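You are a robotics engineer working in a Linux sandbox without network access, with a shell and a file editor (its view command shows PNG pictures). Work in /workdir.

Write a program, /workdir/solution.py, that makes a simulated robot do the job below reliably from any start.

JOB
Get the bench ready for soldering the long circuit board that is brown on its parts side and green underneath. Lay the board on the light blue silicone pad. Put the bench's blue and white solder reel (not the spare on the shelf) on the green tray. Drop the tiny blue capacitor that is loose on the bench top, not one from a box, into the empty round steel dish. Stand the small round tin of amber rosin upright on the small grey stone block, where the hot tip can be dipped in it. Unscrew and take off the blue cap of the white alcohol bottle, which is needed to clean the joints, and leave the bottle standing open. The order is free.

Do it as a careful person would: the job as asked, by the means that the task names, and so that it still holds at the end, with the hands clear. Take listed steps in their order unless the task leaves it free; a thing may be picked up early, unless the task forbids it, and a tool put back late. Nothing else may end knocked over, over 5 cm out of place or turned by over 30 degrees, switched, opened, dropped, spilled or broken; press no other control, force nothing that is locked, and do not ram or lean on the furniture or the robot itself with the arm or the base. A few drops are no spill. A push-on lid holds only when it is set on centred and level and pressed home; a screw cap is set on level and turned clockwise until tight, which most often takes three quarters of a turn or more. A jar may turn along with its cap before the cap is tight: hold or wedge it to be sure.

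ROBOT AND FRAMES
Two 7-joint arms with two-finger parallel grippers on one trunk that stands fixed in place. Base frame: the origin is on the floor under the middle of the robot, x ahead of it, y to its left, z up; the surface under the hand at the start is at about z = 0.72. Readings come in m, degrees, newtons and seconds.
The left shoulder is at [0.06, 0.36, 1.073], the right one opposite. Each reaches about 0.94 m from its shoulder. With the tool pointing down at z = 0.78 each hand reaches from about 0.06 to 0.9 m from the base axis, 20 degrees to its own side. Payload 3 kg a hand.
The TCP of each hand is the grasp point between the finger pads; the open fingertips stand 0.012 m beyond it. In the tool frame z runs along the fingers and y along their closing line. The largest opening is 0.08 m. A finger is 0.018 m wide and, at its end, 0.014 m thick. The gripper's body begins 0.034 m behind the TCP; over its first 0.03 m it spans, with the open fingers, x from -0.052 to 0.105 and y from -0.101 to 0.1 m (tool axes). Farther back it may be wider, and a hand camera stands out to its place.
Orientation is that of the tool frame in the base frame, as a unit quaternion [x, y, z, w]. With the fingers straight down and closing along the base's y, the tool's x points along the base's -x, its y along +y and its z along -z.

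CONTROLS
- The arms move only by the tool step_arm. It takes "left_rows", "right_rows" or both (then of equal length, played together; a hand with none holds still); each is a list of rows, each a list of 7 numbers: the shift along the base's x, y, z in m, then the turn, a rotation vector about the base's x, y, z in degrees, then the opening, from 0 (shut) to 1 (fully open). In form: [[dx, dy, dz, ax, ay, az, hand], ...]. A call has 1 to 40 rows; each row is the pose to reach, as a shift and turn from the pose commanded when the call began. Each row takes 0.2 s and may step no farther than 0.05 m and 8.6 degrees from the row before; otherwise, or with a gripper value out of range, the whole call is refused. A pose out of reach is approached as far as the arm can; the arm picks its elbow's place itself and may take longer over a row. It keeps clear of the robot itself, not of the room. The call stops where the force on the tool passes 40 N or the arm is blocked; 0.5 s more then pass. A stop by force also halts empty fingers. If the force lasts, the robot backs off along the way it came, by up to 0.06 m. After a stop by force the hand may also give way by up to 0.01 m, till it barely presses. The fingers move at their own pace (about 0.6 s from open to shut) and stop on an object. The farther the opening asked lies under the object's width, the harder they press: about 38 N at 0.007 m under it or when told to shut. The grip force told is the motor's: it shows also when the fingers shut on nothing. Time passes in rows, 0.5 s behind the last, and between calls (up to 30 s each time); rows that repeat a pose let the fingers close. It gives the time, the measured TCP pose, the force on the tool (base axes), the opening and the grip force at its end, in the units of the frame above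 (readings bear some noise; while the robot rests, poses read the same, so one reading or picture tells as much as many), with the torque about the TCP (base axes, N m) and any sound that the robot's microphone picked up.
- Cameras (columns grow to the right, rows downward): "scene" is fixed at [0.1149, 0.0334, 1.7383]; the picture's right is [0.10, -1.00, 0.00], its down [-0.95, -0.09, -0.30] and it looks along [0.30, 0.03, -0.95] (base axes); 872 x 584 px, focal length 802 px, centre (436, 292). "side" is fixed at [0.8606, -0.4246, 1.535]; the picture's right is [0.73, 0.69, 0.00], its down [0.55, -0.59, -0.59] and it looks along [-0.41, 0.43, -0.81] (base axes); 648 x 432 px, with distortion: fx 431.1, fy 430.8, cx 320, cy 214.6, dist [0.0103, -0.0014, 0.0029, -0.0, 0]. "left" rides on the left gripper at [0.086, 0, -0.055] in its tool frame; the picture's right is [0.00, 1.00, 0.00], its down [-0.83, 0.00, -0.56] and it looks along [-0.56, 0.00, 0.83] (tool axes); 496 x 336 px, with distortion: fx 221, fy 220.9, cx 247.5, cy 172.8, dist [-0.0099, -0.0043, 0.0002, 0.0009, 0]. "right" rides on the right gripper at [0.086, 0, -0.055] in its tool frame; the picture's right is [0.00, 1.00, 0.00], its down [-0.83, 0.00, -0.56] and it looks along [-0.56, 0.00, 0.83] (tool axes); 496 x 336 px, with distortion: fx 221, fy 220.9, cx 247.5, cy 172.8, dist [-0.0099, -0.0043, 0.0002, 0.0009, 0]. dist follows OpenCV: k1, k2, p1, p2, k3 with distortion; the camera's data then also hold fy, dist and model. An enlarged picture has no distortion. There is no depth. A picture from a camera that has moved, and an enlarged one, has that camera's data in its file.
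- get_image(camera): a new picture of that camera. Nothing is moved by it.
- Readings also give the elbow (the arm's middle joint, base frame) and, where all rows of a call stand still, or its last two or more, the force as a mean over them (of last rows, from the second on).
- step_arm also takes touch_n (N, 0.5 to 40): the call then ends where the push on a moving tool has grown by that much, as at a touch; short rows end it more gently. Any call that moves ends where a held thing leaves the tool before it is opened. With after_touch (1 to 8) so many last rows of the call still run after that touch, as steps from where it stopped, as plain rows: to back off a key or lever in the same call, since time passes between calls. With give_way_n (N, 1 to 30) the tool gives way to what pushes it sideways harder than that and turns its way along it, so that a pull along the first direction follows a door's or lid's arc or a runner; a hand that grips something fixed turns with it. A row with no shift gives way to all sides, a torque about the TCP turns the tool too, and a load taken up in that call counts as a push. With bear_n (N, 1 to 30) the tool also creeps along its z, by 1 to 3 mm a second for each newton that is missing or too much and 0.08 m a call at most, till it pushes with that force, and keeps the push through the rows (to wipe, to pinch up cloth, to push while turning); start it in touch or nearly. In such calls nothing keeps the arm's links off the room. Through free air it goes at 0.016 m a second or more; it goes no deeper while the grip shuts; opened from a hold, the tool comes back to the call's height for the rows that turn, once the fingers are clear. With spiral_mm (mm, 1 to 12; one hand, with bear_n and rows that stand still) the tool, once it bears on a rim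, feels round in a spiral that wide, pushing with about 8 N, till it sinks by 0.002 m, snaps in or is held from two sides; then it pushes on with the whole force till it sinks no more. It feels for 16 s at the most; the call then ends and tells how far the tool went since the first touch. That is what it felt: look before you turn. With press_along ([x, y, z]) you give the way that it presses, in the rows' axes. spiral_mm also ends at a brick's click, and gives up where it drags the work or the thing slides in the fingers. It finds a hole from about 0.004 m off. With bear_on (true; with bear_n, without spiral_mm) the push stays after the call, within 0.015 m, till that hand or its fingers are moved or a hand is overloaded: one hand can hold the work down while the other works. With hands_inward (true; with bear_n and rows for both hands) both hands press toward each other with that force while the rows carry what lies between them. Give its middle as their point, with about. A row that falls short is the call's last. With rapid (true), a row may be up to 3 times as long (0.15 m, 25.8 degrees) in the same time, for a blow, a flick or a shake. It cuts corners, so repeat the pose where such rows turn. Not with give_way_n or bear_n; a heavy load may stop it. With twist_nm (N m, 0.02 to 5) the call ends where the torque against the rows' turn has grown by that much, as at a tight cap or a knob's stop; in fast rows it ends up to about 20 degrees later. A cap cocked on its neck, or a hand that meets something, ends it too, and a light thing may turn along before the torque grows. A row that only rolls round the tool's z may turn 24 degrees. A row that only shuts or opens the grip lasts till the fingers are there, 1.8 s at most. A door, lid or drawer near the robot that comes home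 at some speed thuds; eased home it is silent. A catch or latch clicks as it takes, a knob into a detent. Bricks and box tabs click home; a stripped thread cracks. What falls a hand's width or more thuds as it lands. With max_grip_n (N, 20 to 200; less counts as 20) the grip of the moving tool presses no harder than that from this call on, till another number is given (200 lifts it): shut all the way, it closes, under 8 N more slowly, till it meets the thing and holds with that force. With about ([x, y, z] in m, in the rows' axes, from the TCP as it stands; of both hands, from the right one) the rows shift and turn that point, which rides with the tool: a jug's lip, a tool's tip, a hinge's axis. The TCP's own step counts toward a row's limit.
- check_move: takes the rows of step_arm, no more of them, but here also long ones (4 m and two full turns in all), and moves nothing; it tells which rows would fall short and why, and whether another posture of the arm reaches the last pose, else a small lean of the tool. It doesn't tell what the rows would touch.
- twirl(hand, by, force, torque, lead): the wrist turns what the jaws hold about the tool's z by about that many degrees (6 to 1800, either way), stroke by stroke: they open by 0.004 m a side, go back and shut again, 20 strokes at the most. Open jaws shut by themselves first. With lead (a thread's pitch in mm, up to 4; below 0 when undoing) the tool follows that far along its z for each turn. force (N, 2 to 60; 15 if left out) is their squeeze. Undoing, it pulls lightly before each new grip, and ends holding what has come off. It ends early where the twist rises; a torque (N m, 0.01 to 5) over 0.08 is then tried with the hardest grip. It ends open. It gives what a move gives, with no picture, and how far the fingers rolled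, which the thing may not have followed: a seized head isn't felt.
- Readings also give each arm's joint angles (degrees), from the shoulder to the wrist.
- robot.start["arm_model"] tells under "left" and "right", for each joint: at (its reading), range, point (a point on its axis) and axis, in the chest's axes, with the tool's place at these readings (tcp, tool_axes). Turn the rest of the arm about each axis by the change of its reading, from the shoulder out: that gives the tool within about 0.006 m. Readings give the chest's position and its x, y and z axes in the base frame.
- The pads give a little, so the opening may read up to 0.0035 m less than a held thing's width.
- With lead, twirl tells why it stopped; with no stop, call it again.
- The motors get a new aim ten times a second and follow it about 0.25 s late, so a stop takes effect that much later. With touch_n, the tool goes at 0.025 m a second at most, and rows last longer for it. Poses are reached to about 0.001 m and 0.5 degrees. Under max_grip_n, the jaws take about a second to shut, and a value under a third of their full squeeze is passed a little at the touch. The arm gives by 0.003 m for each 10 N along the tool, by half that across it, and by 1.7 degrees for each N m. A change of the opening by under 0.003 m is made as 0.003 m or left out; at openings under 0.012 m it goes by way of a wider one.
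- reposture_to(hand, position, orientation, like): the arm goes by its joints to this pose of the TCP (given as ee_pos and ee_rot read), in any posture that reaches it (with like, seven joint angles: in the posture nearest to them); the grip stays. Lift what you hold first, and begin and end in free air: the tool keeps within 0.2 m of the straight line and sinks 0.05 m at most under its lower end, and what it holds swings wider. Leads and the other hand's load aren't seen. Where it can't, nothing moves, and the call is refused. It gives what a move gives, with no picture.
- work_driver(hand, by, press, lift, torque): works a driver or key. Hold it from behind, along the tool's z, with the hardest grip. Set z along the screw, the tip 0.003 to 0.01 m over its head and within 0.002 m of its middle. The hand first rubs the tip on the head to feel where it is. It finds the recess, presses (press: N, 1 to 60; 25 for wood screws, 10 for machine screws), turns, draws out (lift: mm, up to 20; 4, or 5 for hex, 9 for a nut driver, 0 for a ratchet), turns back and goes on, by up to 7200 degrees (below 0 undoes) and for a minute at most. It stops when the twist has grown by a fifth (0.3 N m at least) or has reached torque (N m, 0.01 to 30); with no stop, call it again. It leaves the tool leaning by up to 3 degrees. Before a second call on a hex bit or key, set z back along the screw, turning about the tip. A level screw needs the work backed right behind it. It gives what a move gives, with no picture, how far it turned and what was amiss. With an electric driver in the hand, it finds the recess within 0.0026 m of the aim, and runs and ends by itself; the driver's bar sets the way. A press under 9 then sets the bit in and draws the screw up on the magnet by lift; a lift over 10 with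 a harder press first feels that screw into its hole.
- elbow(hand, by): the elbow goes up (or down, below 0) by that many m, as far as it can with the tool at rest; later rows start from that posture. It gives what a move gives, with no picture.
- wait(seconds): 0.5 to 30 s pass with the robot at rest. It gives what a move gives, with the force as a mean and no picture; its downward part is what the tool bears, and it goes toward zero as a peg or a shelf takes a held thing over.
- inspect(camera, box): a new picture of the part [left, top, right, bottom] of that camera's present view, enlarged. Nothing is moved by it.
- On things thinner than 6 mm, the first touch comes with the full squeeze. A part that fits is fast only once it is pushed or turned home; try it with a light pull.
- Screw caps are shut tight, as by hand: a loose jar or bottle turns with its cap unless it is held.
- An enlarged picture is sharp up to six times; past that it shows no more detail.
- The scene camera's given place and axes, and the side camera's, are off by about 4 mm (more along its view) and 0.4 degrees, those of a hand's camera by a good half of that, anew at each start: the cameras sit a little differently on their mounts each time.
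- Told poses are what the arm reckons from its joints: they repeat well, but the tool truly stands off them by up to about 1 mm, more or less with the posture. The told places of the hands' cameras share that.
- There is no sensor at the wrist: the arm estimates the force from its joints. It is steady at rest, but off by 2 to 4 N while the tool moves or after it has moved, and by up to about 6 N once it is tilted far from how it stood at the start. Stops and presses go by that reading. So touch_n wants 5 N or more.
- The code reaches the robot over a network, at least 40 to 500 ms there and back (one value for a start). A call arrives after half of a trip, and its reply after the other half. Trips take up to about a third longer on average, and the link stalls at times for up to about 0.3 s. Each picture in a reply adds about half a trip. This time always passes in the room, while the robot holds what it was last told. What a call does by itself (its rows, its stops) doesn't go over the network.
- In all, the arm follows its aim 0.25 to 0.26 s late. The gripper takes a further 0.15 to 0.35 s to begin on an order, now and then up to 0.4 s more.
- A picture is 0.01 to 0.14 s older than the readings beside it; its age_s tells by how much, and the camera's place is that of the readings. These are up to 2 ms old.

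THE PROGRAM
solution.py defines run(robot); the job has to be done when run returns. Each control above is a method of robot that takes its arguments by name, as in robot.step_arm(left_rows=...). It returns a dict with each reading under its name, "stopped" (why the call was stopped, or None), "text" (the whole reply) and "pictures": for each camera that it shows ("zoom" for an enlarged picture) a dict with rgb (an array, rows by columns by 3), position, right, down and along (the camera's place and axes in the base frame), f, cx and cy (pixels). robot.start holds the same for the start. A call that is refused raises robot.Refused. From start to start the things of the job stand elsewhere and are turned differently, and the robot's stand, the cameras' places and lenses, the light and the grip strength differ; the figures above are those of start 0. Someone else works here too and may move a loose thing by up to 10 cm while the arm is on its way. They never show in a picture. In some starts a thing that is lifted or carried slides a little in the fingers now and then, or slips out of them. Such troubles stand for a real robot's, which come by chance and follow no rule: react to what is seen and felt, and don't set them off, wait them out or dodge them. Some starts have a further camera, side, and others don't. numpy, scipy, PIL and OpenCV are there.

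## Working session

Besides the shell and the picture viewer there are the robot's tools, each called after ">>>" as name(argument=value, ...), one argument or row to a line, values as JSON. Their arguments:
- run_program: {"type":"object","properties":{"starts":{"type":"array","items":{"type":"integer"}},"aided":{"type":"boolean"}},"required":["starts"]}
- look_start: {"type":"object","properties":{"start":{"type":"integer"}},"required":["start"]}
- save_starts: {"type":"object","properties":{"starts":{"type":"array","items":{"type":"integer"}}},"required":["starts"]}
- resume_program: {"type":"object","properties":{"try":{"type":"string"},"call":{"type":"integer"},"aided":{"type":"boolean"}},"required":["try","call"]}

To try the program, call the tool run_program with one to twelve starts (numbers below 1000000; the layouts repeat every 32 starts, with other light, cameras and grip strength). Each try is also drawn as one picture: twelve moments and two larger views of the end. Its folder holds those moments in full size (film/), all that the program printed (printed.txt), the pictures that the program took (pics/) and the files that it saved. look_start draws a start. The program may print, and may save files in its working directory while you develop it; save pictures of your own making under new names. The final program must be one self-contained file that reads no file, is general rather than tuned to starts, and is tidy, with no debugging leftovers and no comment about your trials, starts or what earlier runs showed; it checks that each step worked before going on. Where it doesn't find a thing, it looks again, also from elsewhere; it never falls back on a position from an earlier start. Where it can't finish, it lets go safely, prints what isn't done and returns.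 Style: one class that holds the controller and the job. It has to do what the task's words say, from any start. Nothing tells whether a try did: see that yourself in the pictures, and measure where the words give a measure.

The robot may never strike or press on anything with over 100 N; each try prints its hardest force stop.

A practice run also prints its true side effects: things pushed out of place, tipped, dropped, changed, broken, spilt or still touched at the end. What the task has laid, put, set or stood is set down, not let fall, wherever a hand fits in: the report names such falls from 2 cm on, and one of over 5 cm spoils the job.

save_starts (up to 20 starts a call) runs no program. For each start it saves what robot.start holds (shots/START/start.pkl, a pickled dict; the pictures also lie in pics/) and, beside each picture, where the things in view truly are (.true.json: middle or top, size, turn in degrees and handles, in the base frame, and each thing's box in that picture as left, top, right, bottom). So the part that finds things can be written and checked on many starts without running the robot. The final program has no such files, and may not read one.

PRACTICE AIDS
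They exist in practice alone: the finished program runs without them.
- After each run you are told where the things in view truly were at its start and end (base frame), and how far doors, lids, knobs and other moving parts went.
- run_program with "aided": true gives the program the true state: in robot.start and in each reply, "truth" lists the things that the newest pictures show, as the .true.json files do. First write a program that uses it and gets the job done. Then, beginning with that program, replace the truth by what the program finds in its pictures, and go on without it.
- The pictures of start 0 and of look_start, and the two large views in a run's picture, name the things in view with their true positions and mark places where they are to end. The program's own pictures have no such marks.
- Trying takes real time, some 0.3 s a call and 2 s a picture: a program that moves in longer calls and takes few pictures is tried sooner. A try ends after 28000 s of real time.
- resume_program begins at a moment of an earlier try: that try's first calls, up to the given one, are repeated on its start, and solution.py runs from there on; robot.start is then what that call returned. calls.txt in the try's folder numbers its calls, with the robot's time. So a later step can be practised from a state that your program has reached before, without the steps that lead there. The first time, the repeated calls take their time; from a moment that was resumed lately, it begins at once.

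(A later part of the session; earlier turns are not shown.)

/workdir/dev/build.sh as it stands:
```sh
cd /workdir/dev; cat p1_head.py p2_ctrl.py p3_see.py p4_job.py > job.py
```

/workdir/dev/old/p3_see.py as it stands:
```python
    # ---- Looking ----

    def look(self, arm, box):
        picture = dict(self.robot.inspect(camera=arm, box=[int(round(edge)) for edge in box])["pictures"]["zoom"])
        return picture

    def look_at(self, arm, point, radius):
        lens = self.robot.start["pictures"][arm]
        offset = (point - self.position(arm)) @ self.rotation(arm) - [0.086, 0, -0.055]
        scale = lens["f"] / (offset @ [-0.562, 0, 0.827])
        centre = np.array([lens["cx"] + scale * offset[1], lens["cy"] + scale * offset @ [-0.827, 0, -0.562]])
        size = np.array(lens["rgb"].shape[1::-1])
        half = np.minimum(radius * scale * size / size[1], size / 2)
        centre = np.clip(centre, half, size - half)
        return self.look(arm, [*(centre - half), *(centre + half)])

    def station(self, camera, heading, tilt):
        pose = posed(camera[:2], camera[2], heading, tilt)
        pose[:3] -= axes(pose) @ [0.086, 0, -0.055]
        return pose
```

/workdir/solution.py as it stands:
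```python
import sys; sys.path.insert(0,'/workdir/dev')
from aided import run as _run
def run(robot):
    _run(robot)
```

```bash
cd /workdir; cat dev/p3_see.py
```

```text
    # ---- Looking ----

    def look(self, camera, box):
        reply = self.robot.inspect(camera=camera, box=[int(edge) for edge in box])
        return as_view(camera, reply["pictures"]["zoom"])

    def look_at(self, arm, point, radius):
        camera = self.cameras[arm]
        offset = CAMERA_AXES @ ((point - self.position(arm)) @ self.rotation(arm) - CAMERA_PLACE)
        size, scale = np.array(camera["rgb"].shape[1::-1]), camera["f"] / max(offset[2], 0.02)
        half = size * min(radius * scale / size[1], 0.5)
        centre = np.clip([camera["cx"], camera["cy"]] + scale * offset[:2], half, size - half)
        return self.look(arm, [*(centre - half), *(centre + half)])

    def optics(self, view):
        """The camera's place, put right for how it sits on its mount, and the matrix that projects from there."""
        mount = self.mount[view.camera]
        return view.place + mount[:3] @ view.axes, view.lens @ Rotation.from_rotvec(mount[3:]).as_matrix() @ view.axes

    def pixels(self, view, points):
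        place, projection = self.optics(view)
        rays = (points - place) @ projection.T
        return rays[..., :2] / np.maximum(rays[..., 2:], 0.02)

    def without(self, views, name, thing):
        """The views with the pixels that a thing covers left out."""
        if thing is None:
            return views
        outline = thing.xy + outline_points(name, 0.004) @ direction([thing.yaw, thing.yaw + 90])
        points = np.vstack([posed(outline, BENCH + z, 0, 0)[:, :3] for z in (0, thing.foot + SHAPES[name][1])])
        views = [copy(view) for view in views]
        for view in views:
            hull = cv2.convexHull(self.pixels(view, points).astype(np.int32))
            view.clear = cv2.fillConvexPoly(view.clear.copy(), hull, 0)
        return views

    def evidence(self, views, grid, height, colours):
        """Maps of what the views show in a level plane: how many see each cell, and their mean of the two
        parts of the edge field and of each colour."""
        layers = np.zeros((3 + len(colours), *grid.shape), np.float32)
        for view in views:
            place, projection = self.optics(view)
            corner = np.append(grid.origin, BENCH + height) - place
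            warp = projection @ np.column_stack([[0, grid.cell, 0], [grid.cell, 0, 0], corner])
            seen = cv2.erode(cv2.warpPerspective(view.clear, warp, grid.shape[::-1], flags=cv2.WARP_INVERSE_MAP), None)
            left, top, width, depth = cv2.boundingRect(seen)
            if not width:
                continue
            cells_per_pixel = -corner[2] / view.lens[0, 0] / grid.cell
            picture = np.log((view.rgb * self.balance[view.camera] + 8) / np.float32(WOOD[0] + 8))
            picture = cv2.warpPerspective(
                cv2.GaussianBlur(picture, (0, 0), max(0.6, 0.45 / cells_per_pixel)),
                warp @ [[1, 0, left], [0, 1, top], [0, 0, 1]], (width, depth),
                flags=cv2.WARP_INVERSE_MAP | cv2.INTER_LINEAR, borderMode=cv2.BORDER_REPLICATE)
            shown = [np.ones((depth, width)), *edge_field(picture, 0.03 / max(1, cells_per_pixel))]
            shown += [colour_share(picture, colour) for colour in colours]
            part = np.s_[..., top:top + depth, left:left + width]
            layers[part] += seen[part] * np.array(shown, np.float32)
        layers[1:] /= np.maximum(layers[0], 1)
        return layers

    def match(self, name, views, grid, foot, yaws, expected):
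        """For each cell of the grid: how well, from 0 to 1, the thing fits there, and at which of the yaws."""
        best, best_yaw = np.zeros(grid.shape), np.zeros(grid.shape)
        for height, edges, bands in LOOKS[name][:1] if expected else LOOKS[name]:
            colours = [band[0].replace("ground", "steel" if foot else "wood") for band in bands]
            seen, edge_x, edge_y, *layers = self.evidence(views, grid, foot + height, colours)
            for layer, (*_, wrong, right) in zip(layers, bands):
                layer[:] = np.where(seen, (layer - wrong) / (right - wrong), 0.7)  # What is out of sight may well fit.
            around = cell_centres(level_grid([0, 0], np.linalg.norm(SHAPES[name][0]) + bands[-1][2], grid.cell))
            for yaw in yaws if len(SHAPES[name][0]) == 2 else [0.0]:
                distance = outline_distance(name, SimpleNamespace(xy=0, yaw=yaw), around)
                x, y = np.gradient(distance / grid.cell)
                line = sum(np.exp(-((distance - edge) / (0.8 * grid.cell)) ** 2) for edge in edges)
                line /= line.sum()
                fit = correlated(edge_x, line * (x * x - y * y)) + correlated(edge_y, line * 2 * x * y)
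                for layer, (_, inner, outer, *_) in zip(layers, bands):
                    band = (distance > inner) & (distance < outer)
                    fit *= np.clip(correlated(layer, band / band.sum()), 0.33 * expected, 1)
                best_yaw[fit > best] = yaw
                best = np.maximum(best, fit)
        return best, best_yaw

    def find(self, name, views, centre, half, foot=0.0, least=0.25, expected=False):
        """The thing at its best fit within `half` of the centre, or None if no fit there reaches `least`.
        Where the thing is expected under the hand, whose shade it may lie in, its colours count less and fits
        near the centre are preferred."""
        pull = 8.0 * expected
        radius, cell = np.linalg.norm(SHAPES[name][0]), np.clip(SHAPES[name][0][-1] / 8, 0.0015, 0.004)
        step = np.degrees(2 * cell / radius)
        coarse = level_grid(centre, np.add(half, radius + 0.016), cell)
        fits, yaws = self.match(name, views, coarse, foot, np.arange(0, 180, step), expected)
        places = cell_centres(coarse)
        fits *= 1 - pull * np.linalg.norm(places - centre, axis=-1)
        fits[(np.abs(places - centre) > np.add(half, cell)).any(-1)] = 0
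        peaks = np.argwhere((fits == ndimage.maximum_filter(fits, 9)) & (fits > max(least, fits.max()) / 3))
        found = []
        for peak in sorted(map(tuple, peaks), key=lambda cell_index: -fits[cell_index])[:8]:
            fine = level_grid(places[peak], radius + 0.02, cell / 3)
            fit, yaw = self.match(name, views, fine, foot, yaws[peak] + step * np.linspace(-1, 1, 9), expected)
            fit *= 1 - pull * np.linalg.norm(cell_centres(fine) - centre, axis=-1)
            top = np.unravel_index(fit.argmax(), fit.shape)
            found.append(SimpleNamespace(xy=cell_centres(fine)[top], yaw=yaw[top], foot=foot, fit=fit[top]))
        thing = max((thing for thing in found if thing.fit > least), key=lambda thing: thing.fit, default=None)
        if thing and name == "reel":
            # The reel's yaw points to the cyan side of its label, where the end of the wire sticks out.
            label = level_grid(thing.xy, 0.016, 0.001)
            cyan = self.evidence(views, label, foot + SHAPES[name][1], ["cyan"])[3]
            thing.yaw = bearing((cyan[..., None] * (cell_centres(label) - thing.xy)).sum((0, 1)))
        return thing

    def excused(self, name):
        """Notes that a thing was missed. It counts as there if it was missed here before, and a survey has
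        found it here since."""
        place = self.things[name].xy
        self.missed.append((name, place, self.surveys))
        return any(other == name and np.linalg.norm(xy - place) < 0.005 and surveys < self.surveys
                   for other, xy, surveys in self.missed)

    def confirm(self, arm, name, within=None, adopt=True):
        """Whether a close look shows a thing where it was; with `adopt`, its place is taken from this look."""
        thing = self.things[name]
        view = self.look_at(arm, face_point(name, thing), SHAPES[name][0][0] + 0.03)
        found = self.find(name, [view], thing.xy, 0.025, thing.foot, least=0.11, expected=True)
        if not found or np.linalg.norm(found.xy - thing.xy) > (within or max(0.01, SHAPES[name][0][0] / 4)):
            return self.excused(name)
        if adopt:
            self.things[name] = found
        return True

    def undisturbed(self):
        """False if a camera shows that a thing which is tall enough to be in the way has been moved."""
        unseen = {name: self.things[name] for name in ("cap", "dish") if name in self.things}
        for camera in self.balance:
            if not unseen:
                break
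            view = self.look(camera, [0, 0, *self.cameras[camera]["rgb"].shape[1::-1]])
            for name, thing in list(unseen.items()):
                if found := self.find(name, [view], thing.xy, 0.12, thing.foot, least=0.33):
                    del unseen[name]
                    if np.linalg.norm(found.xy - thing.xy) > 0.025 and not self.excused(name):
                        return False
        return True

    def recognise(self, views):
        """Finds all things anew. A goal that is hidden under its thing keeps the place where it was last seen."""
        found = {"cap": self.find("cap", views, *WORKSPACE, CAP_SEAT)}
        if found["cap"]:
            found["bottle"] = SimpleNamespace(xy=found["cap"].xy, yaw=0.0, foot=0.0)
        else:
            found["bottle"] = self.find("bottle", views, *WORKSPACE)
            found["cap"] = self.find("cap", views, *WORKSPACE)
        for name, thing in found.items():
            views = self.without(views, name, thing)
        for name, goal in GOALS.items():
            found[goal.name] = self.find(goal.name, views, *WORKSPACE)
            support = found[goal.name] or self.things.get(goal.name)
            on_top = support and self.find(name, views, support.xy, SHAPES[goal.name][0][0], goal.rest)
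            if on_top and outline_distance(goal.name, support, on_top.xy) < 0:
                found[name], found[goal.name] = on_top, support
            else:
                found[name] = self.find(name, views, *WORKSPACE)
            views = self.without(views, name, found[name])
        self.things = {name: thing for name, thing in found.items() if thing}

    def calibrate(self, views):
        """Finds how the cameras sit on their mounts, so that all views agree on where the things are."""
        names = [name for name in ("reel", "tin", "block", "capacitor", "dish", "pad", "cap") if name in self.things]
        marks = []
        for view, (index, name) in product(views, enumerate(names)):
            thing = self.things[name]
            found = self.find(name, [view], thing.xy, 0.008, thing.foot, least=0.55)
            if found:
                marks.append((view, index, face_point(name, thing), self.pixels(view, face_point(name, found))))

        def misfit(values):
            mounts, shifts = values[:12].reshape(2, 6), values[12:].reshape(-1, 2)
            self.mount.update(zip(SIDES, mounts))
            errors = [(self.pixels(view, point + [*shifts[index], 0]) - pixel) / 0.6
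                      for view, index, point, pixel in marks]
            return np.concatenate([*errors, *(mounts / [0.002, 0.002, 0.003, 0.003, 0.003, 0.004]), values[12:] / 0.05])

        values = least_squares(misfit, np.zeros(12 + 2 * len(names)), x_scale=0.003, loss="soft_l1").x
        self.mount.update(zip(SIDES, values[:12].reshape(2, 6)))

    def map_bench(self, views):
        """Maps the bench's edge, its bare wood, and the clutter on it: all is taken as low, what is broad as tall."""
        for name, thing in self.things.items():
            views = self.without(views, name, thing)
        grid = level_grid(WORKSPACE[0], np.add(WORKSPACE[1], 0.1), 0.002)
        seen, _, _, wood = self.evidence(views, grid, 0.003, ["wood"])
        parts = ndimage.label(ndimage.binary_opening(wood > 0.7, iterations=6))[0]
        broad = (parts > 0) & (np.bincount(parts.ravel())[parts] * grid.cell ** 2 > 0.008)
        front = cv2.findNonZero((broad & (cell_centres(grid)[..., 0] < 0.7)).astype(np.uint8))
        bench = np.logical_or.accumulate(cv2.fillConvexPoly(np.zeros(grid.shape), cv2.convexHull(front), 1) > 0)
        behind_edge = ndimage.binary_erosion(bench, iterations=8)
        clutter = ndimage.binary_opening(behind_edge & (seen > 0) & (wood < 0.5), np.ones((2, 2)))
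        tall = ndimage.binary_opening(ndimage.binary_closing(clutter, iterations=2), iterations=6)
        tall = ndimage.binary_dilation(tall, iterations=6, mask=clutter)
        self.clutter = [(signed_distance(clutter, grid), 0.009), (signed_distance(tall, grid), 0.055)]
        self.bare = signed_distance(~bench | (wood < 0.5), grid)
        self.inland = signed_distance(~bench, grid)

    def survey(self):
        """Looks over the bench with both hands, from somewhat other places each time."""
        shift = np.append(0.03 * direction(137.5 * self.surveys), [0, 0, 0])
        views = []
        for arm in sorted(SIDES, key=self.parked):
            if not (self.park(OTHER[arm]) or self.park(arm) and self.park(OTHER[arm])):
                continue
            rows, columns = self.cameras[arm]["rgb"].shape[:2]
            own = []
            for station in STATIONS:
                self.swing(arm, mirrored(station, arm) + shift)
                own += [self.look(arm, [left, 0, left + 2 * columns / 3, 2 * rows / 3]) for left in (0, columns / 3)]
            self.balance.setdefault(arm, self.wood_balance(own))
            views += own
        if views:
            if not self.surveys:
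                self.recognise(views)
                self.calibrate(views)
            self.recognise(views)
            self.map_bench(views)
            self.surveys += 1

    def wood_balance(self, views):
        """The gains that give WOOD's colour to most of the bench in front of the robot."""
        xy = cell_centres(level_grid([0.57, 0.0], [0.15, 0.3], 0.01)).reshape(-1, 2)
        colours = []
        for view in views:
            pixels = self.pixels(view, posed(xy, BENCH, 0, 0)[:, :3])
            column, row = pixels[((pixels > 0) & (pixels < view.clear.shape[::-1])).all(1)].astype(int).T
            colours.append(view.rgb[row, column])
        return (WOOD / np.median(np.vstack(colours), 0)).astype(np.float32)
```

```bash
cd /workdir; grep -n "passed its limit" runs/022_start196/log.txt | cut -c1-300; dev/lg runs/022_start196 170 | sed -n 70,100p; echo; dev/fl runs/022_start195 8 3 | cut -c1-200
```

```text
86:65 130 step l 3 [0.3422, 0.1099, 0.7324] F [-0.3, 1.2, 0.4] w 0.049 30 q 41 25 -0 155 -3 -0 70 stops so far: 1, the hardest at 49 N stopped in row 1 (left hand): the force on the tool passed its limit at 49 N (the readings are from after the stop); the commanded pose is now the measured one
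53 112 repo l 0 [0.3406,0.1096,1.0005] F [0.1,0.3,0.9] w 0.0616 0 q 41 -25 1 155 0 49 68
54 114 l 6 [0.3415,0.1088,0.8544] F [0.6,0.9,0.0] w 0.0616 0 q 40 -1 2 160 0 21 68
55 inspect scene watch 1.00 times
56 inspect side watch 1.00 times
WATCH True cap:scene:0.93/6.2 dish:side:0.73/4.8
57 118 l 5 [0.341,0.1091,0.8161] F [0.7,0.8,1.7] w 0.0616 0 q 40 7 2 160 -1 14 69
58 inspect left sight board 1.05 times
## CONFIRM board True 0.73/1.1 moved 1.0
59 122 l 7 [0.3416,0.1093,0.7616] F [-0.2,0.6,0.5] w 0.0616 0 q 41 19 0 157 -3 4 70
60 inspect left sight board 0.95 times
## CONFIRM board True 0.68/1.1 moved 0.0
61 127 l 18 [0.3421,0.1086,0.7322] F [0.3,2.2,2.7] w 0.0616 0 q 41 25 -0 155 -3 -0 70 TOUCH row 17
62 inspect scene watch 1.00 times
63 inspect side watch 1.00 times
WATCH True cap:scene:0.92/6.2 dish:side:0.72/4.8
64 129 l 2 [0.342,0.1089,0.7322] F [-1.1,1.2,5.7] w 0.0615 0 q 41 25 -0 155 -3 -0 70
65 130 l 3 [0.3422,0.1099,0.7324] F [-0.3,1.2,0.4] w 0.049 30 q 41 25 -0 155 -3 -0 70 
66 132 l 3 [0.3425,0.1098,0.7326] F [0.2,1.7,1.3] w 0.049 29 q 41 25 0 155 -3 -0 70 
67 134 l 5 [0.3421,0.1095,0.7587] F [0.7,0.9,-0.3] w 0.049 29 q 40 19 0 157 -2 4 70 
      * board [0.341,0.109,0.754] -154.0 0
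WAY len 0.36 of 0.36,high 0.038,17 rows,0.4s
68 139 l 18 [0.3059,-0.2457,0.7693] F [-0.3,0.2,0.1] w 0.049 29 q 56 45 12 101 -15 36 47 
      * board [0.305,-0.245,0.765] 150.0 0
69 inspect left sight pad 1.23 times
## CONFIRM pad True 0.79/1.4 moved 1.8
WAY len 0.10 of 0.10,high 0.037,5 rows,0.3s
70 142 l 6 [0.3543,-0.1633,0.7594] F [0.0,0.2,0.7] w 0.049 29 q 49 39 11 113 -15 29 41 
      * board [0.354,-0.163,0.755] 150.0 0
71 143 l 2 [0.3539,-0.1632,0.7532] F [-0.4,0.7,1.6] w 0.049 29 q 49 40 11 113 -15 28 41 
      * board [0.353,-0.163,0.749] 150.0 0
72 144 l 2 [0.3538,-0.1632,0.7531] F [-0.5,0.7,1.6] w 0.049 28 q 49 40 11 113 -15 28 41 

## CONFIRM tin True 0.88/2.5 moved 2.6
80 145 r 7 [0.7755,0.024,0.7676] F [-1.4,-2.2,-0.2] w 0.055 0 
## CONFIRM tin True 0.66/2.5 moved 0.0
82 149 r 16 [0.7758,0.0245,0.7377] F [-1.1,0.0,-0.1] w 0.055 0 
WATCH True cap:scene:0.79/5.6 dish:scene:0.52/6.7
84 151 r 3 [0.7757,0.0244,0.7375] F [-1.2,0.0,-0.1] w 0.0398 40 
85 152 r 5 [0.7753,0.0242,0.7645] F [-0.1,-2.7,0.0] w 0.0299 0 stopped in row 5 (right hand): the held thing left the tool
      * rosin tin [0.789,0.026,0.732] -12.0 0
## FAILED tin r t15 a0.00 -180>-180 m-1.3
86 154 wait r 0 [0.7753,0.0243,0.7645] F [-0.2,-2.8,0.1] w 0.0299 0 
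87 156 r 7 [0.775,0.0238,1.0001] F [-1.5,-0.9,0.7] w 0.0299 0 
## SURVEY cap^ 0.87/0.5 bott 0.00/0.5 pad 0.42/0.2 boar^ 0.69/0.1 tray 0.56/0.7 reel^ 0.57/1.9 bloc 0.91/0.9 tin 0.72/1.6 dish 0.83/1.7 capa 0.72/2.5
```

```bash
cd /workdir; sh dev/build.sh; cp dev/job.py solution.py; mkdir -p dev/v3; cp dev/p?_*.py dev/job.py dev/v3/; python -c "import solution"; grep -n "open(\|pickle\|truth" solution.py; grep -ho "hardest at [0-9]* N" runs/0{19,20,21,22}*/log.txt | sort | uniq -c
```

```text
    204 hardest at 40 N
    101 hardest at 49 N
```

>>> run_program(
  starts=[224,225,226,227,228,229,230,231,232,233,234,235],
)

```text
start 224: the program ran to its end; ended at 342 s after 203 calls; force stops 0; side effects: none; picture: runs/023_start224/film.png
truly, at the start (base frame, m): green control board middle [0.382, 0.1, 0.728], turned 72.0 degrees; blue silicone heat pad middle [0.454, -0.119, 0.724], turned 45.0 degrees; solder reel middle [0.542, -0.064, 0.73], turned -92.0 degrees; green tray top [0.478, -0.275, 0.722], turned 6.0 degrees; new blue capacitor middle [0.509, 0.138, 0.726], turned 145.0 degrees; steel dish middle [0.435, 0.375, 0.736], turned -1.0 degrees; rosin tin middle [0.557, 0.128, 0.732], turned -54.0 degrees; grey abrasive block middle [0.73, -0.205, 0.727], turned 145.0 degrees; alcohol bottle middle [0.502, 0.013, 0.781], turned 179.0 degrees; alcohol bottle cap middle [0.502, 0.013, 0.838], turned 179.0 degrees; green tray middle [0.478, -0.275, 0.727], turned 6.0 degrees; gun trigger middle [0.701, 0.225, 0.746], slid to -0.0 (shut 0.0, open 0.005); soldering gun middle [0.713, 0.214, 0.746], turned 84.0 degrees; soldering gun cord middle [0.709, -0.291, 0.725]; red test probe middle [0.647, 0.319, 0.725], turned -93.0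 degrees; black test probe middle [0.627, 0.337, 0.725], turned -100.0 degrees
truly, at the end (base frame, m): green control board middle [0.452, -0.117, 0.736], turned 134.0 degrees; blue silicone heat pad middle [0.454, -0.119, 0.724], turned 45.0 degrees; solder reel middle [0.473, -0.284, 0.732], turned -120.0 degrees; green tray top [0.478, -0.275, 0.722], turned 6.0 degrees; new blue capacitor middle [0.435, 0.376, 0.73], turned 175.0 degrees; steel dish middle [0.436, 0.375, 0.736], turned -1.0 degrees; rosin tin middle [0.731, -0.205, 0.746], turned -83.0 degrees; grey abrasive block middle [0.73, -0.205, 0.727], turned 145.0 degrees; alcohol bottle middle [0.502, 0.013, 0.781], turned 178.0 degrees
truly, parts that move: gun trigger slides from 0 (shut) to 5 (open) mm: -0 at the start, -0 to -0 on the way, -0 at the end; right crocodile clip turns from 0 (shut) to 24 (open) degrees: -0 at the start, -0 to -0 on the way, -0 at the end; right clip arm turns from 0 (shut) to 60 (open) degrees: -0 at the start, -0 to -0 on the way, -0 at the end; long-nose pliers handle turns from 0 (shut) to 38 (open) degrees: -0 at the start, -0 to -0 on the way, -0 at the end
The bench is ready.

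start 225: the program ran to its end; ended at 352 s after 198 calls; force stops 0; side effects: none; picture: runs/023_start225/film.png
truly, at the start (base frame, m): green control board middle [0.411, 0.23, 0.728], turned 26.0 degrees; blue silicone heat pad middle [0.353, -0.049, 0.724], turned 103.0 degrees; solder reel middle [0.452, -0.137, 0.73], turned -178.0 degrees; green tray top [0.428, -0.246, 0.722], turned 2.0 degrees; new blue capacitor middle [0.564, 0.414, 0.726], turned -124.0 degrees; steel dish middle [0.451, 0.391, 0.736], turned 170.0 degrees; rosin tin middle [0.621, -0.033, 0.732], turned 0.0 degrees; grey abrasive block middle [0.746, -0.363, 0.727], turned 169.0 degrees; alcohol bottle middle [0.499, 0.057, 0.781], turned 161.0 degrees; alcohol bottle cap middle [0.499, 0.057, 0.838], turned 161.0 degrees; bulged capacitor middle [0.446, 0.241, 0.728], turned 26.0 degrees; black test probe middle [0.614, 0.356, 0.725], turned -104.0 degrees; red test probe middle [0.632, 0.336, 0.725], turned -97.0 degrees; green tray middle [0.428, -0.246, 0.727], turned 2.0 degrees; gun trigger middle [0.681, 0.239, 0.746], slid to -0.0 (shut 0.0, open 0.005); soldering gun cord middle [0.658, -0.276, 0.725]
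truly, at the end (base frame, m): green control board middle [0.352, -0.049, 0.736], turned 12.0 degrees; blue silicone heat pad middle [0.353, -0.049, 0.724], turned 103.0 degrees; solder reel middle [0.417, -0.238, 0.732], turned 152.0 degrees; green tray top [0.428, -0.246, 0.722], turned 2.0 degrees; new blue capacitor middle [0.453, 0.39, 0.73], turned -124.0 degrees; steel dish middle [0.451, 0.391, 0.736], turned 170.0 degrees; rosin tin middle [0.746, -0.363, 0.746], turned -29.0 degrees; grey abrasive block middle [0.746, -0.363, 0.727], turned 169.0 degrees; alcohol bottle middle [0.499, 0.057, 0.781], turned 160.0 degrees
truly, parts that move: gun trigger slides from 0 (shut) to 5 (open) mm: -0 at the start, -0 to -0 on the way, -0 at the end; right crocodile clip turns from 0 (shut) to 24 (open) degrees: -0 at the start, -0 to -0 on the way, -0 at the end; right clip arm turns from 0 (shut) to 60 (open) degrees: -0 at the start, -0 to -0 on the way, -0 at the end; tweezers leg turns from 0 (shut) to 3 (open) degrees: -0 at the start, -0 to -0 on the way, -0 at the end; red socket switch turns from -12 (shut) to 12 (open) degrees: 12 at the start, 12 to 12 on the way, 12 at the end; desk fan speed dial turns from 0 (shut) to 120 (open) degrees: 0 at the start, 0 to 0 on the way, 0 at the end; desk fan vanes turns from 0 (shut) to 180 (open) degrees: 0 at the start, 0 to 0 on the way, 0 at the end
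The bench is ready.

start 226: the program ran to its end; ended at 498 s after 242 calls; force stops 0; side effects: none; picture: runs/023_start226/film.png
truly, at the start (base frame, m): green control board middle [0.417, 0.162, 0.728], turned -170.0 degrees; blue silicone heat pad middle [0.415, 0.03, 0.724], turned -106.0 degrees; solder reel middle [0.542, -0.067, 0.73], turned 170.0 degrees; green tray top [0.482, -0.245, 0.722], turned 2.0 degrees; new blue capacitor middle [0.37, 0.272, 0.726], turned 19.0 degrees; steel dish middle [0.487, 0.365, 0.736], turned -52.0 degrees; rosin tin middle [0.555, -0.138, 0.732], turned 178.0 degrees; grey abrasive block middle [0.671, -0.194, 0.727], turned 38.0 degrees; alcohol bottle middle [0.454, -0.114, 0.781], turned -1.0 degrees; alcohol bottle cap middle [0.454, -0.114, 0.838], turned -1.0 degrees; soldering gun cord middle [0.712, -0.275, 0.725]; green tray middle [0.482, -0.245, 0.727], turned 2.0 degrees; gun trigger middle [0.735, 0.241, 0.746], slid to -0.0 (shut 0.0, open 0.005); soldering gun middle [0.746, 0.23, 0.746], turned 81.0 degrees; bulged capacitor middle [0.381, 0.162, 0.728], turned -170.0 degrees; cleaning brush middle [0.773, -0.407, 0.727], turned -100.0 degrees
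truly, at the end (base frame, m): green control board middle [0.414, 0.029, 0.736], turned 164.0 degrees; blue silicone heat pad middle [0.415, 0.031, 0.724], turned -106.0 degrees; solder reel middle [0.476, -0.238, 0.732], turned 135.0 degrees; green tray top [0.482, -0.245, 0.722], turned 2.0 degrees; new blue capacitor middle [0.486, 0.363, 0.73], turned 33.0 degrees; steel dish middle [0.487, 0.365, 0.736], turned -52.0 degrees; rosin tin middle [0.67, -0.195, 0.746], turned -148.0 degrees; grey abrasive block middle [0.671, -0.193, 0.727], turned 38.0 degrees; alcohol bottle middle [0.455, -0.114, 0.781], turned 0.0 degrees
truly, parts that move: gun trigger slides from 0 (shut) to 5 (open) mm: -0 at the start, -0 to -0 on the way, -0 at the end; tweezers leg turns from 0 (shut) to 3 (open) degrees: -0 at the start, -0 to -0 on the way, -0 at the end; right crocodile clip turns from 0 (shut) to 24 (open) degrees: -0 at the start, -0 to -0 on the way, -0 at the end; long-nose pliers handle turns from 0 (shut) to 38 (open) degrees: -0 at the start, -0 to -0 on the way, -0 at the end
The bench is ready.

start 227: the program ran to its end; ended at 370 s after 197 calls; force stops 0; side effects: none; picture: runs/023_start227/film.png
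truly, at the start (base frame, m): green control board middle [0.496, 0.125, 0.728], turned -107.0 degrees; blue silicone heat pad middle [0.403, -0.067, 0.724], turned -122.0 degrees; solder reel middle [0.584, -0.062, 0.73], turned -120.0 degrees; green tray top [0.499, -0.199, 0.722], turned 6.0 degrees; new blue capacitor middle [0.641, 0.496, 0.726], turned -113.0 degrees; steel dish middle [0.424, 0.44, 0.736], turned 118.0 degrees; rosin tin middle [0.776, 0.024, 0.732], turned -3.0 degrees; grey abrasive block middle [0.622, -0.249, 0.727], turned 93.0 degrees; alcohol bottle middle [0.37, 0.228, 0.781], turned 151.0 degrees; alcohol bottle cap middle [0.37, 0.228, 0.838], turned 151.0 degrees; green tray middle [0.499, -0.199, 0.727], turned 6.0 degrees; bulged capacitor middle [0.48, 0.092, 0.728], turned -107.0 degrees; soldering gun cord middle [0.73, -0.212, 0.725]; black test probe middle [0.641, 0.415, 0.725], turned -100.0 degrees; red test probe middle [0.661, 0.397, 0.725], turned -93.0 degrees; gun trigger middle [0.716, 0.304, 0.746], slid to -0.0 (shut 0.0, open 0.005)
truly, at the end (base frame, m): green control board middle [0.399, -0.066, 0.736], turned 164.0 degrees; blue silicone heat pad middle [0.403, -0.068, 0.724], turned -122.0 degrees; solder reel middle [0.488, -0.208, 0.732], turned -139.0 degrees; green tray top [0.499, -0.199, 0.722], turned 6.0 degrees; new blue capacitor middle [0.426, 0.439, 0.73], turned -113.0 degrees; steel dish middle [0.424, 0.44, 0.736], turned 118.0 degrees; rosin tin middle [0.617, -0.249, 0.746], turned -3.0 degrees; grey abrasive block middle [0.622, -0.248, 0.727], turned 93.0 degrees; alcohol bottle middle [0.369, 0.229, 0.781], turned 149.0 degrees
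truly, parts that move: gun trigger slides from 0 (shut) to 5 (open) mm: -0 at the start, -0 to -0 on the way, -0 at the end; tweezers leg turns from 0 (shut) to 3 (open) degrees: -0 at the start, -0 to -0 on the way, -0 at the end; red socket switch turns from -12 (shut) to 12 (open) degrees: 12 at the start, 12 to 12 on the way, 12 at the end
The bench is ready.

start 228: the program ran to its end; ended at 409 s after 240 calls; force stops 0; side effects: none; picture: runs/023_start228/film.png
truly, at the start (base frame, m): green control board middle [0.341, 0.11, 0.728], turned -154.0 degrees; blue silicone heat pad middle [0.354, -0.164, 0.724], turned -150.0 degrees; solder reel middle [0.458, -0.195, 0.73], turned 74.0 degrees; green tray top [0.406, -0.32, 0.722], turned 2.0 degrees; new blue capacitor middle [0.389, 0.304, 0.726], turned -3.0 degrees; steel dish middle [0.319, 0.278, 0.736], turned -85.0 degrees; rosin tin middle [0.689, -0.027, 0.732], turned 95.0 degrees; grey abrasive block middle [0.79, -0.29, 0.727], turned -111.0 degrees; alcohol bottle middle [0.475, -0.105, 0.781], turned -122.0 degrees; gun trigger middle [0.659, 0.165, 0.746], slid to -0.0 (shut 0.0, open 0.005); black test probe middle [0.592, 0.282, 0.725], turned -104.0 degrees; red test probe middle [0.611, 0.263, 0.725], turned -97.0 degrees; soldering gun cord middle [0.636, -0.35, 0.725]; alcohol bottle cap middle [0.475, -0.105, 0.838], turned -122.0 degrees; soldering gun middle [0.67, 0.154, 0.746], turned 80.0 degrees; bulged capacitor middle [0.306, 0.1, 0.728], turned -154.0 degrees
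truly, at the end (base frame, m): green control board middle [0.353, -0.164, 0.736], turned 120.0 degrees; blue silicone heat pad middle [0.354, -0.164, 0.724], turned -150.0 degrees; solder reel middle [0.406, -0.307, 0.732], turned 91.0 degrees; green tray top [0.406, -0.32, 0.722], turned 2.0 degrees; new blue capacitor middle [0.315, 0.211, 0.73], turned -3.0 degrees; steel dish middle [0.314, 0.211, 0.736], turned -85.0 degrees; rosin tin middle [0.79, -0.289, 0.746], turned 16.0 degrees; grey abrasive block middle [0.791, -0.29, 0.727], turned -111.0 degrees; alcohol bottle middle [0.476, -0.105, 0.781], turned -122.0 degrees
truly, parts that move: gun trigger slides from 0 (shut) to 5 (open) mm: -0 at the start, -0 to -0 on the way, -0 at the end; right crocodile clip turns from 0 (shut) to 24 (open) degrees: -0 at the start, -0 to -0 on the way, -0 at the end; right clip arm turns from 0 (shut) to 60 (open) degrees: -0 at the start, -0 to -0 on the way, -0 at the end; stand lens turns from 0 (shut) to 70 (open) degrees: 0 at the start, 0 to 0 on the way, 0 at the end; left crocodile clip turns from 0 (shut) to 24 (open) degrees: -0 at the start, -0 to -0 on the way, -0 at the end; tweezers leg turns from 0 (shut) to 3 (open) degrees: -0 at the start, -0 to -0 on the way, -0 at the end; red socket switch turns from -12 (shut) to 12 (open) degrees: 12 at the start, 12 to 12 on the way, 12 at the end; long-nose pliers handle turns from 0 (shut) to 38 (open) degrees: -0 at the start, -0 to -0 on the way, -0 at the end
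The bench is ready.

start 229: the program ran to its end; ended at 372 s after 210 calls; force stops 0; side effects: none; picture: runs/023_start229/film.png
truly, at the start (base frame, m): green control board middle [0.468, 0.202, 0.728], turned -85.0 degrees; blue silicone heat pad middle [0.396, -0.018, 0.724], turned -170.0 degrees; solder reel middle [0.505, 0.05, 0.73], turned -72.0 degrees; green tray top [0.483, -0.218, 0.722], turned 5.0 degrees; new blue capacitor middle [0.41, 0.331, 0.726], turned 160.0 degrees; steel dish middle [0.49, 0.358, 0.736], turned 114.0 degrees; rosin tin middle [0.77, 0.09, 0.732], turned -124.0 degrees; grey abrasive block middle [0.687, -0.148, 0.727], turned -126.0 degrees; alcohol bottle middle [0.37, 0.161, 0.781], turned -100.0 degrees; alcohol bottle cap middle [0.37, 0.161, 0.838], turned -100.0 degrees; green tray middle [0.483, -0.218, 0.727], turned 5.0 degrees; bulged capacitor middle [0.465, 0.165, 0.728], turned -85.0 degrees; black test probe middle [0.64, 0.392, 0.725], turned -101.0 degrees; red test probe middle [0.66, 0.373, 0.725], turned -94.0 degrees; gun trigger middle [0.713, 0.278, 0.746], slid to -0.0 (shut 0.0, open 0.005); soldering gun cord middle [0.714, -0.238, 0.725]
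truly, at the end (base frame, m): green control board middle [0.395, -0.019, 0.736], turned -80.0 degrees; blue silicone heat pad middle [0.396, -0.018, 0.724], turned -170.0 degrees; solder reel middle [0.484, -0.229, 0.732], turned -87.0 degrees; green tray top [0.483, -0.218, 0.722], turned 5.0 degrees; new blue capacitor middle [0.489, 0.358, 0.73], turned 160.0 degrees; steel dish middle [0.49, 0.358, 0.736], turned 114.0 degrees; rosin tin middle [0.688, -0.146, 0.746], turned -169.0 degrees; grey abrasive block middle [0.687, -0.148, 0.727], turned -126.0 degrees; alcohol bottle middle [0.369, 0.161, 0.781], turned -99.0 degrees
truly, parts that move: gun trigger slides from 0 (shut) to 5 (open) mm: -0 at the start, -0 to -0 on the way, -0 at the end; tweezers leg turns from 0 (shut) to 3 (open) degrees: -0 at the start, -0 to -0 on the way, -0 at the end
The bench is ready.

start 230: the program ran to its end; ended at 342 s after 198 calls; force stops 0; side effects: none; picture: runs/023_start230/film.png
truly, at the start (base frame, m): green control board middle [0.441, 0.184, 0.728], turned -146.0 degrees; blue silicone heat pad middle [0.353, 0.046, 0.724], turned 113.0 degrees; solder reel middle [0.374, -0.103, 0.73], turned -149.0 degrees; green tray top [0.447, -0.279, 0.722], turned 3.0 degrees; new blue capacitor middle [0.54, 0.444, 0.726], turned -82.0 degrees; steel dish middle [0.367, 0.388, 0.736], turned -95.0 degrees; rosin tin middle [0.481, -0.149, 0.732], turned -65.0 degrees; grey abrasive block middle [0.685, -0.292, 0.727], turned -77.0 degrees; alcohol bottle middle [0.497, 0.007, 0.781], turned -174.0 degrees; gun trigger middle [0.691, 0.211, 0.746], slid to -0.0 (shut 0.0, open 0.005); black test probe middle [0.622, 0.327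, 0.725], turned -103.0 degrees; red test probe middle [0.641, 0.307, 0.725], turned -96.0 degrees; alcohol bottle cap middle [0.497, 0.007, 0.838], turned -174.0 degrees; soldering gun cord middle [0.677, -0.305, 0.725]; soldering gun middle [0.702, 0.2, 0.746], turned 82.0 degrees; bulged capacitor middle [0.408, 0.169, 0.728], turned -146.0 degrees
truly, at the end (base frame, m): green control board middle [0.351, 0.046, 0.736], turned -158.0 degrees; blue silicone heat pad middle [0.353, 0.047, 0.724], turned 113.0 degrees; solder reel middle [0.44, -0.287, 0.732], turned -133.0 degrees; green tray top [0.447, -0.279, 0.722], turned 3.0 degrees; new blue capacitor middle [0.368, 0.388, 0.73], turned -126.0 degrees; steel dish middle [0.367, 0.388, 0.736], turned -95.0 degrees; rosin tin middle [0.686, -0.29, 0.746], turned -78.0 degrees; grey abrasive block middle [0.685, -0.292, 0.727], turned -77.0 degrees; alcohol bottle middle [0.498, 0.006, 0.781], turned -175.0 degrees
truly, parts that move: gun trigger slides from 0 (shut) to 5 (open) mm: -0 at the start, -0 to -0 on the way, -0 at the end; right crocodile clip turns from 0 (shut) to 24 (open) degrees: -0 at the start, -0 to -0 on the way, -0 at the end; right clip arm turns from 0 (shut) to 60 (open) degrees: -0 at the start, -0 to -0 on the way, -0 at the end; long-nose pliers handle turns from 0 (shut) to 38 (open) degrees: -0 at the start, -0 to -0 on the way, -0 at the end; small pliers handle turns from 0 (shut) to 38 (open) degrees: -0 at the start, -0 to -0 on the way, -0 at the end; red socket switch turns from -12 (shut) to 12 (open) degrees: 12 at the start, 12 to 12 on the way, 12 at the end
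The bench is ready.

start 231: the program ran to its end; ended at 330 s after 196 calls; force stops 1, the hardest at 40 N; side effects: none; picture: runs/023_start231/film.png
truly, at the start (base frame, m): green control board middle [0.457, 0.102, 0.728], turned -42.0 degrees; blue silicone heat pad middle [0.393, -0.049, 0.724], turned -170.0 degrees; solder reel middle [0.513, -0.224, 0.73], turned 129.0 degrees; green tray top [0.452, -0.341, 0.722], turned -2.0 degrees; new blue capacitor middle [0.619, 0.221, 0.726], turned -44.0 degrees; steel dish middle [0.514, 0.265, 0.736], turned 43.0 degrees; rosin tin middle [0.585, 0.055, 0.732], turned 66.0 degrees; grey abrasive block middle [0.679, -0.362, 0.727], turned -45.0 degrees; alcohol bottle middle [0.523, -0.132, 0.781], turned 146.0 degrees; alcohol bottle cap middle [0.523, -0.132, 0.838], turned 146.0 degrees; black test probe middle [0.68, 0.247, 0.725], turned -108.0 degrees; red test probe middle [0.697, 0.227, 0.725], turned -101.0 degrees; gun trigger middle [0.739, 0.126, 0.746], slid to -0.0 (shut 0.0, open 0.005); green tray middle [0.452, -0.341, 0.727], turned -2.0 degrees; bulged capacitor middle [0.48, 0.073, 0.728], turned -42.0 degrees; soldering gun cord middle [0.68, -0.387, 0.725]
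truly, at the end (base frame, m): green control board middle [0.393, -0.046, 0.736], turned -80.0 degrees; blue silicone heat pad middle [0.393, -0.049, 0.724], turned -170.0 degrees; solder reel middle [0.45, -0.331, 0.732], turned 121.0 degrees; green tray top [0.457, -0.341, 0.722], turned -2.0 degrees; new blue capacitor middle [0.513, 0.264, 0.73], turned -47.0 degrees; steel dish middle [0.514, 0.265, 0.736], turned 43.0 degrees; rosin tin middle [0.679, -0.361, 0.746], turned 20.0 degrees; grey abrasive block middle [0.679, -0.362, 0.727], turned -45.0 degrees; alcohol bottle middle [0.526, -0.131, 0.781], turned 143.0 degrees
truly, parts that move: gun trigger slides from 0 (shut) to 5 (open) mm: -0 at the start, -0 to -0 on the way, -0 at the end; right crocodile clip turns from 0 (shut) to 24 (open) degrees: -0 at the start, -0 to -0 on the way, -0 at the end; long-nose pliers handle turns from 0 (shut) to 38 (open) degrees: -0 at the start, -0 to -0 on the way, -0 at the end; small pliers handle turns from 0 (shut) to 38 (open) degrees: -0 at the start, -0 to -0 on the way, -0 at the end
The bench is ready.

start 232: the program ran to its end; ended at 436 s after 202 calls; force stops 0; side effects: none; picture: runs/023_start232/film.png
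truly, at the start (base frame, m): green control board middle [0.431, 0.196, 0.728], turned -59.0 degrees; blue silicone heat pad middle [0.422, -0.054, 0.724], turned -101.0 degrees; solder reel middle [0.464, -0.165, 0.73], turned 7.0 degrees; green tray top [0.485, -0.265, 0.722], turned 2.0 degrees; new blue capacitor middle [0.501, 0.38, 0.726], turned 25.0 degrees; steel dish middle [0.421, 0.357, 0.736], turned -133.0 degrees; rosin tin middle [0.582, -0.135, 0.732], turned -67.0 degrees; grey abrasive block middle [0.615, -0.236, 0.727], turned 47.0 degrees; alcohol bottle middle [0.383, 0.049, 0.781], turned -160.0 degrees; alcohol bottle cap middle [0.383, 0.049, 0.838], turned -160.0 degrees; bulged capacitor middle [0.444, 0.162, 0.728], turned -59.0 degrees; soldering gun cord middle [0.715, -0.296, 0.725]; gun trigger middle [0.738, 0.22, 0.746], slid to -0.0 (shut 0.0, open 0.005); green tray middle [0.485, -0.265, 0.727], turned 2.0 degrees; black test probe middle [0.672, 0.336, 0.725], turned -104.0 degrees; red test probe middle [0.69, 0.317, 0.725], turned -97.0 degrees
truly, at the end (base frame, m): green control board middle [0.422, -0.053, 0.736], turned 168.0 degrees; blue silicone heat pad middle [0.422, -0.054, 0.724], turned -101.0 degrees; solder reel middle [0.479, -0.274, 0.732], turned -116.0 degrees; green tray top [0.485, -0.269, 0.722], turned 3.0 degrees; new blue capacitor middle [0.42, 0.357, 0.73], turned 47.0 degrees; steel dish middle [0.421, 0.357, 0.736], turned -133.0 degrees; rosin tin middle [0.614, -0.235, 0.746], turned -82.0 degrees; grey abrasive block middle [0.615, -0.236, 0.727], turned 47.0 degrees; alcohol bottle middle [0.383, 0.05, 0.781], turned -157.0 degrees
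truly, parts that move: gun trigger slides from 0 (shut) to 5 (open) mm: -0 at the start, -0 to -0 on the way, -0 at the end; right crocodile clip turns from 0 (shut) to 24 (open) degrees: -0 at the start, -0 to -0 on the way, -0 at the end
The bench is ready.

start 233: the program ran to its end; ended at 356 s after 194 calls; force stops 1, the hardest at 40 N; side effects: none; picture: runs/023_start233/film.png
truly, at the start (base frame, m): green control board middle [0.49, 0.15, 0.728], turned 175.0 degrees; blue silicone heat pad middle [0.567, -0.178, 0.724], turned -164.0 degrees; solder reel middle [0.578, 0.012, 0.73], turned 172.0 degrees; green tray top [0.465, -0.336, 0.722], turned -3.0 degrees; new blue capacitor middle [0.772, 0.266, 0.726], turned -98.0 degrees; steel dish middle [0.538, 0.237, 0.736], turned -14.0 degrees; rosin tin middle [0.826, -0.262, 0.732], turned -41.0 degrees; grey abrasive block middle [0.777, -0.198, 0.727], turned 91.0 degrees; alcohol bottle middle [0.418, 0.017, 0.781], turned -75.0 degrees; green tray middle [0.465, -0.336, 0.727], turned -3.0 degrees; black test probe middle [0.705, 0.247, 0.725], turned -109.0 degrees; soldering gun cord middle [0.691, -0.387, 0.725]; red test probe middle [0.722, 0.226, 0.725], turned -102.0 degrees; alcohol bottle cap middle [0.418, 0.017, 0.838], turned -75.0 degrees; gun trigger middle [0.761, 0.124, 0.746], slid to -0.0 (shut 0.0, open 0.005); bulged capacitor middle [0.455, 0.16, 0.728], turned 175.0 degrees
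truly, at the end (base frame, m): green control board middle [0.566, -0.179, 0.736], turned 105.0 degrees; blue silicone heat pad middle [0.568, -0.178, 0.724], turned -164.0 degrees; solder reel middle [0.462, -0.326, 0.732], turned 103.0 degrees; green tray top [0.465, -0.336, 0.722], turned -3.0 degrees; new blue capacitor middle [0.538, 0.235, 0.73], turned -92.0 degrees; steel dish middle [0.538, 0.237, 0.736], turned -14.0 degrees; rosin tin middle [0.776, -0.198, 0.746], turned -42.0 degrees; grey abrasive block middle [0.777, -0.198, 0.727], turned 91.0 degrees; alcohol bottle middle [0.417, 0.017, 0.781], turned -75.0 degrees
truly, parts that move: gun trigger slides from 0 (shut) to 5 (open) mm: -0 at the start, -0 to -0 on the way, -0 at the end; tweezers leg turns from 0 (shut) to 3 (open) degrees: -0 at the start, -0 to -0 on the way, -0 at the end
The bench is ready.

start 234: the program ran to its end; ended at 394 s after 192 calls; force stops 0; side effects: none; picture: runs/023_start234/film.png
truly, at the start (base frame, m): green control board middle [0.4, 0.294, 0.728], turned 103.0 degrees; blue silicone heat pad middle [0.433, -0.16, 0.724], turned 117.0 degrees; solder reel middle [0.54, -0.124, 0.73], turned -59.0 degrees; green tray top [0.461, -0.31, 0.722], turned 5.0 degrees; new blue capacitor middle [0.403, 0.137, 0.726], turned 80.0 degrees; steel dish middle [0.486, 0.105, 0.736], turned -172.0 degrees; rosin tin middle [0.822, -0.247, 0.732], turned 154.0 degrees; grey abrasive block middle [0.75, -0.018, 0.727], turned -164.0 degrees; alcohol bottle middle [0.444, -0.001, 0.781], turned -168.0 degrees; alcohol bottle cap middle [0.444, -0.001, 0.838], turned -168.0 degrees; gun trigger middle [0.69, 0.187, 0.746], slid to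 -0.0 (shut 0.0, open 0.005); soldering gun cord middle [0.692, -0.329, 0.725]; soldering gun middle [0.702, 0.176, 0.746], turned 83.0 degrees; red test probe middle [0.637, 0.282, 0.725], turned -94.0 degrees; black test probe middle [0.618, 0.3, 0.725], turned -101.0 degrees; green tray middle [0.461, -0.31, 0.727], turned 5.0 degrees
truly, at the end (base frame, m): green control board middle [0.433, -0.159, 0.736], turned 26.0 degrees; blue silicone heat pad middle [0.433, -0.16, 0.724], turned 117.0 degrees; solder reel middle [0.46, -0.32, 0.732], turned -92.0 degrees; green tray top [0.461, -0.31, 0.722], turned 5.0 degrees; new blue capacitor middle [0.486, 0.105, 0.73], turned 83.0 degrees; steel dish middle [0.486, 0.106, 0.736], turned -172.0 degrees; rosin tin middle [0.747, -0.019, 0.746], turned -177.0 degrees; grey abrasive block middle [0.75, -0.018, 0.727], turned -164.0 degrees; alcohol bottle middle [0.444, -0.002, 0.781], turned -167.0 degrees
truly, parts that move: gun trigger slides from 0 (shut) to 5 (open) mm: -0 at the start, -0 to -0 on the way, -0 at the end; right crocodile clip turns from 0 (shut) to 24 (open) degrees: -0 at the start, -0 to -0 on the way, -0 at the end; right clip arm turns from 0 (shut) to 60 (open) degrees: -0 at the start, -0 to -0 on the way, -0 at the end; stand lens turns from 0 (shut) to 70 (open) degrees: 0 at the start, 0 to 0 on the way, 0 at the end; red socket switch turns from -12 (shut) to 12 (open) degrees: 12 at the start, 12 to 12 on the way, 12 at the end; tweezers leg turns from 0 (shut) to 3 (open) degrees: -0 at the start, -0 to -0 on the way, -0 at the end
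The bench is ready.

start 235: the program ran to its end; ended at 404 s after 234 calls; force stops 0; side effects: none; picture: runs/023_start235/film.png
truly, at the start (base frame, m): green control board middle [0.425, 0.125, 0.728], turned -62.0 degrees; blue silicone heat pad middle [0.427, -0.118, 0.724], turned 176.0 degrees; solder reel middle [0.531, -0.14, 0.73], turned -15.0 degrees; green tray top [0.474, -0.283, 0.722], turned 7.0 degrees; new blue capacitor middle [0.341, 0.146, 0.726], turned -163.0 degrees; steel dish middle [0.47, 0.291, 0.736], turned -153.0 degrees; rosin tin middle [0.809, -0.225, 0.732], turned -155.0 degrees; grey abrasive block middle [0.912, -0.094, 0.727], turned -7.0 degrees; alcohol bottle middle [0.54, 0.032, 0.781], turned -17.0 degrees; alcohol bottle cap middle [0.54, 0.032, 0.838], turned -17.0 degrees; green tray middle [0.474, -0.283, 0.727], turned 7.0 degrees; gun trigger middle [0.688, 0.221, 0.746], slid to -0.0 (shut 0.0, open 0.005); soldering gun middle [0.7, 0.211, 0.746], turned 85.0 degrees; soldering gun cord middle [0.706, -0.295, 0.725]; red test probe middle [0.632, 0.314, 0.725], turned -92.0 degrees; black test probe middle [0.612, 0.332, 0.725], turned -99.0 degrees
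truly, at the end (base frame, m): green control board middle [0.426, -0.116, 0.736], turned -95.0 degrees; blue silicone heat pad middle [0.427, -0.118, 0.724], turned 176.0 degrees; solder reel middle [0.483, -0.29, 0.732], turned -37.0 degrees; green tray top [0.474, -0.283, 0.722], turned 7.0 degrees; new blue capacitor middle [0.469, 0.29, 0.73], turned -127.0 degrees; steel dish middle [0.47, 0.292, 0.736], turned -153.0 degrees; rosin tin middle [0.912, -0.094, 0.746], turned -125.0 degrees; grey abrasive block middle [0.912, -0.094, 0.727], turned -7.0 degrees; alcohol bottle middle [0.541, 0.031, 0.781], turned -17.0 degrees
truly, parts that move: gun trigger slides from 0 (shut) to 5 (open) mm: -0 at the start, -0 to -0 on the way, -0 at the end; right crocodile clip turns from 0 (shut) to 24 (open) degrees: -0 at the start, -0 to -0 on the way, -0 at the end; right clip arm turns from 0 (shut) to 60 (open) degrees: -0 at the start, -0 to -0 on the way, -0 at the end; long-nose pliers handle turns from 0 (shut) to 38 (open) degrees: -0 at the start, -0 to -0 on the way, -0 at the end; red socket switch turns from -12 (shut) to 12 (open) degrees: 12 at the start, 12 to 12 on the way, 12 at the end; tweezers leg turns from 0 (shut) to 3 (open) degrees: -0 at the start, -0 to -0 on the way, -0 at the end
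The bench is ready.
```

```bash
cd /workdir; ls runs/023_start224 runs/023_start224/film; ls runs/023_start224/pics | tail -5; cat dev/un.py; cat dev/sheet.py; df -h . | tail -1
```

```text
runs/023_start224:
calls.txt
film
film.png
pics
printed.txt
solution.py

runs/023_start224/film:
00_0s.png
01_18s.png
02_50s.png
03_75s.png
04_97s.png
05_117s.png
06_138s.png
07_167s.png
08_197s.png
09_250s.png
10_298s.png
11_342s.png
233_zoom.png
235_zoom.json
235_zoom.png
236_zoom.json
236_zoom.png
"""pictures of a run of the plain program"""
from off import *
import json
def pics(run):
    out=[]
    for f in sorted(glob.glob(run+'/pics/*_zoom.json')):
        p=json.load(open(f));p['rgb']=cv2.imread(f[:-4]+'png')[...,::-1].copy();out.append(dict(pic=p,n=int(os.path.basename(f)[:3])))
    return out
def first(run):
    D=pics(run);j=Off(Fake())
    for i,d in enumerate(D[:16]): d['cam']='left' if i<8 else 'right'
    j.robot.q=D[:16];j.survey();j.D={d['n']:d for d in D};return j
def view(j,n,arm):
    d=j.D[n];d['cam']=arm;j.robot.q=[d];return j.look(arm,[0]*4)
if __name__=='__main__':
    j=first('../runs/015_start139');print({n:(t.xy.round(3),round(t.yaw)) for n,t in j.things.items()})
    for n,name in((67,'board'),(70,'board'),(77,'pad')):
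        print(n,j.find(name,[view(j,n,'left')],j.things[name].xy,0.025,0,least=0.12,shade=0.33))
import sys,cv2,numpy as np
def sheet(paths,out,cols=2,scale=1.0,labels=None):
    ims=[]
    for i,p in enumerate(paths):
        im=cv2.imread(p) if isinstance(p,str) else p.copy()
        im=cv2.resize(im,None,fx=scale,fy=scale,interpolation=cv2.INTER_AREA if scale<1 else cv2.INTER_CUBIC)
        if labels: cv2.putText(im,str(labels[i]),(5,18),cv2.FONT_HERSHEY_SIMPLEX,0.6,(0,255,255),2)
        ims.append(im)
    h=max(i.shape[0] for i in ims);w=max(i.shape[1] for i in ims)
    rows=(len(ims)+cols-1)//cols
    S=np.zeros((rows*h,cols*w,3),np.uint8)
    for k,im in enumerate(ims):
        S[k//cols*h:k//cols*h+im.shape[0],k%cols*w:k%cols*w+im.shape[1]]=im
    cv2.imwrite(out,S)
/dev/vda        252G  5.1G   77G   7% /
```

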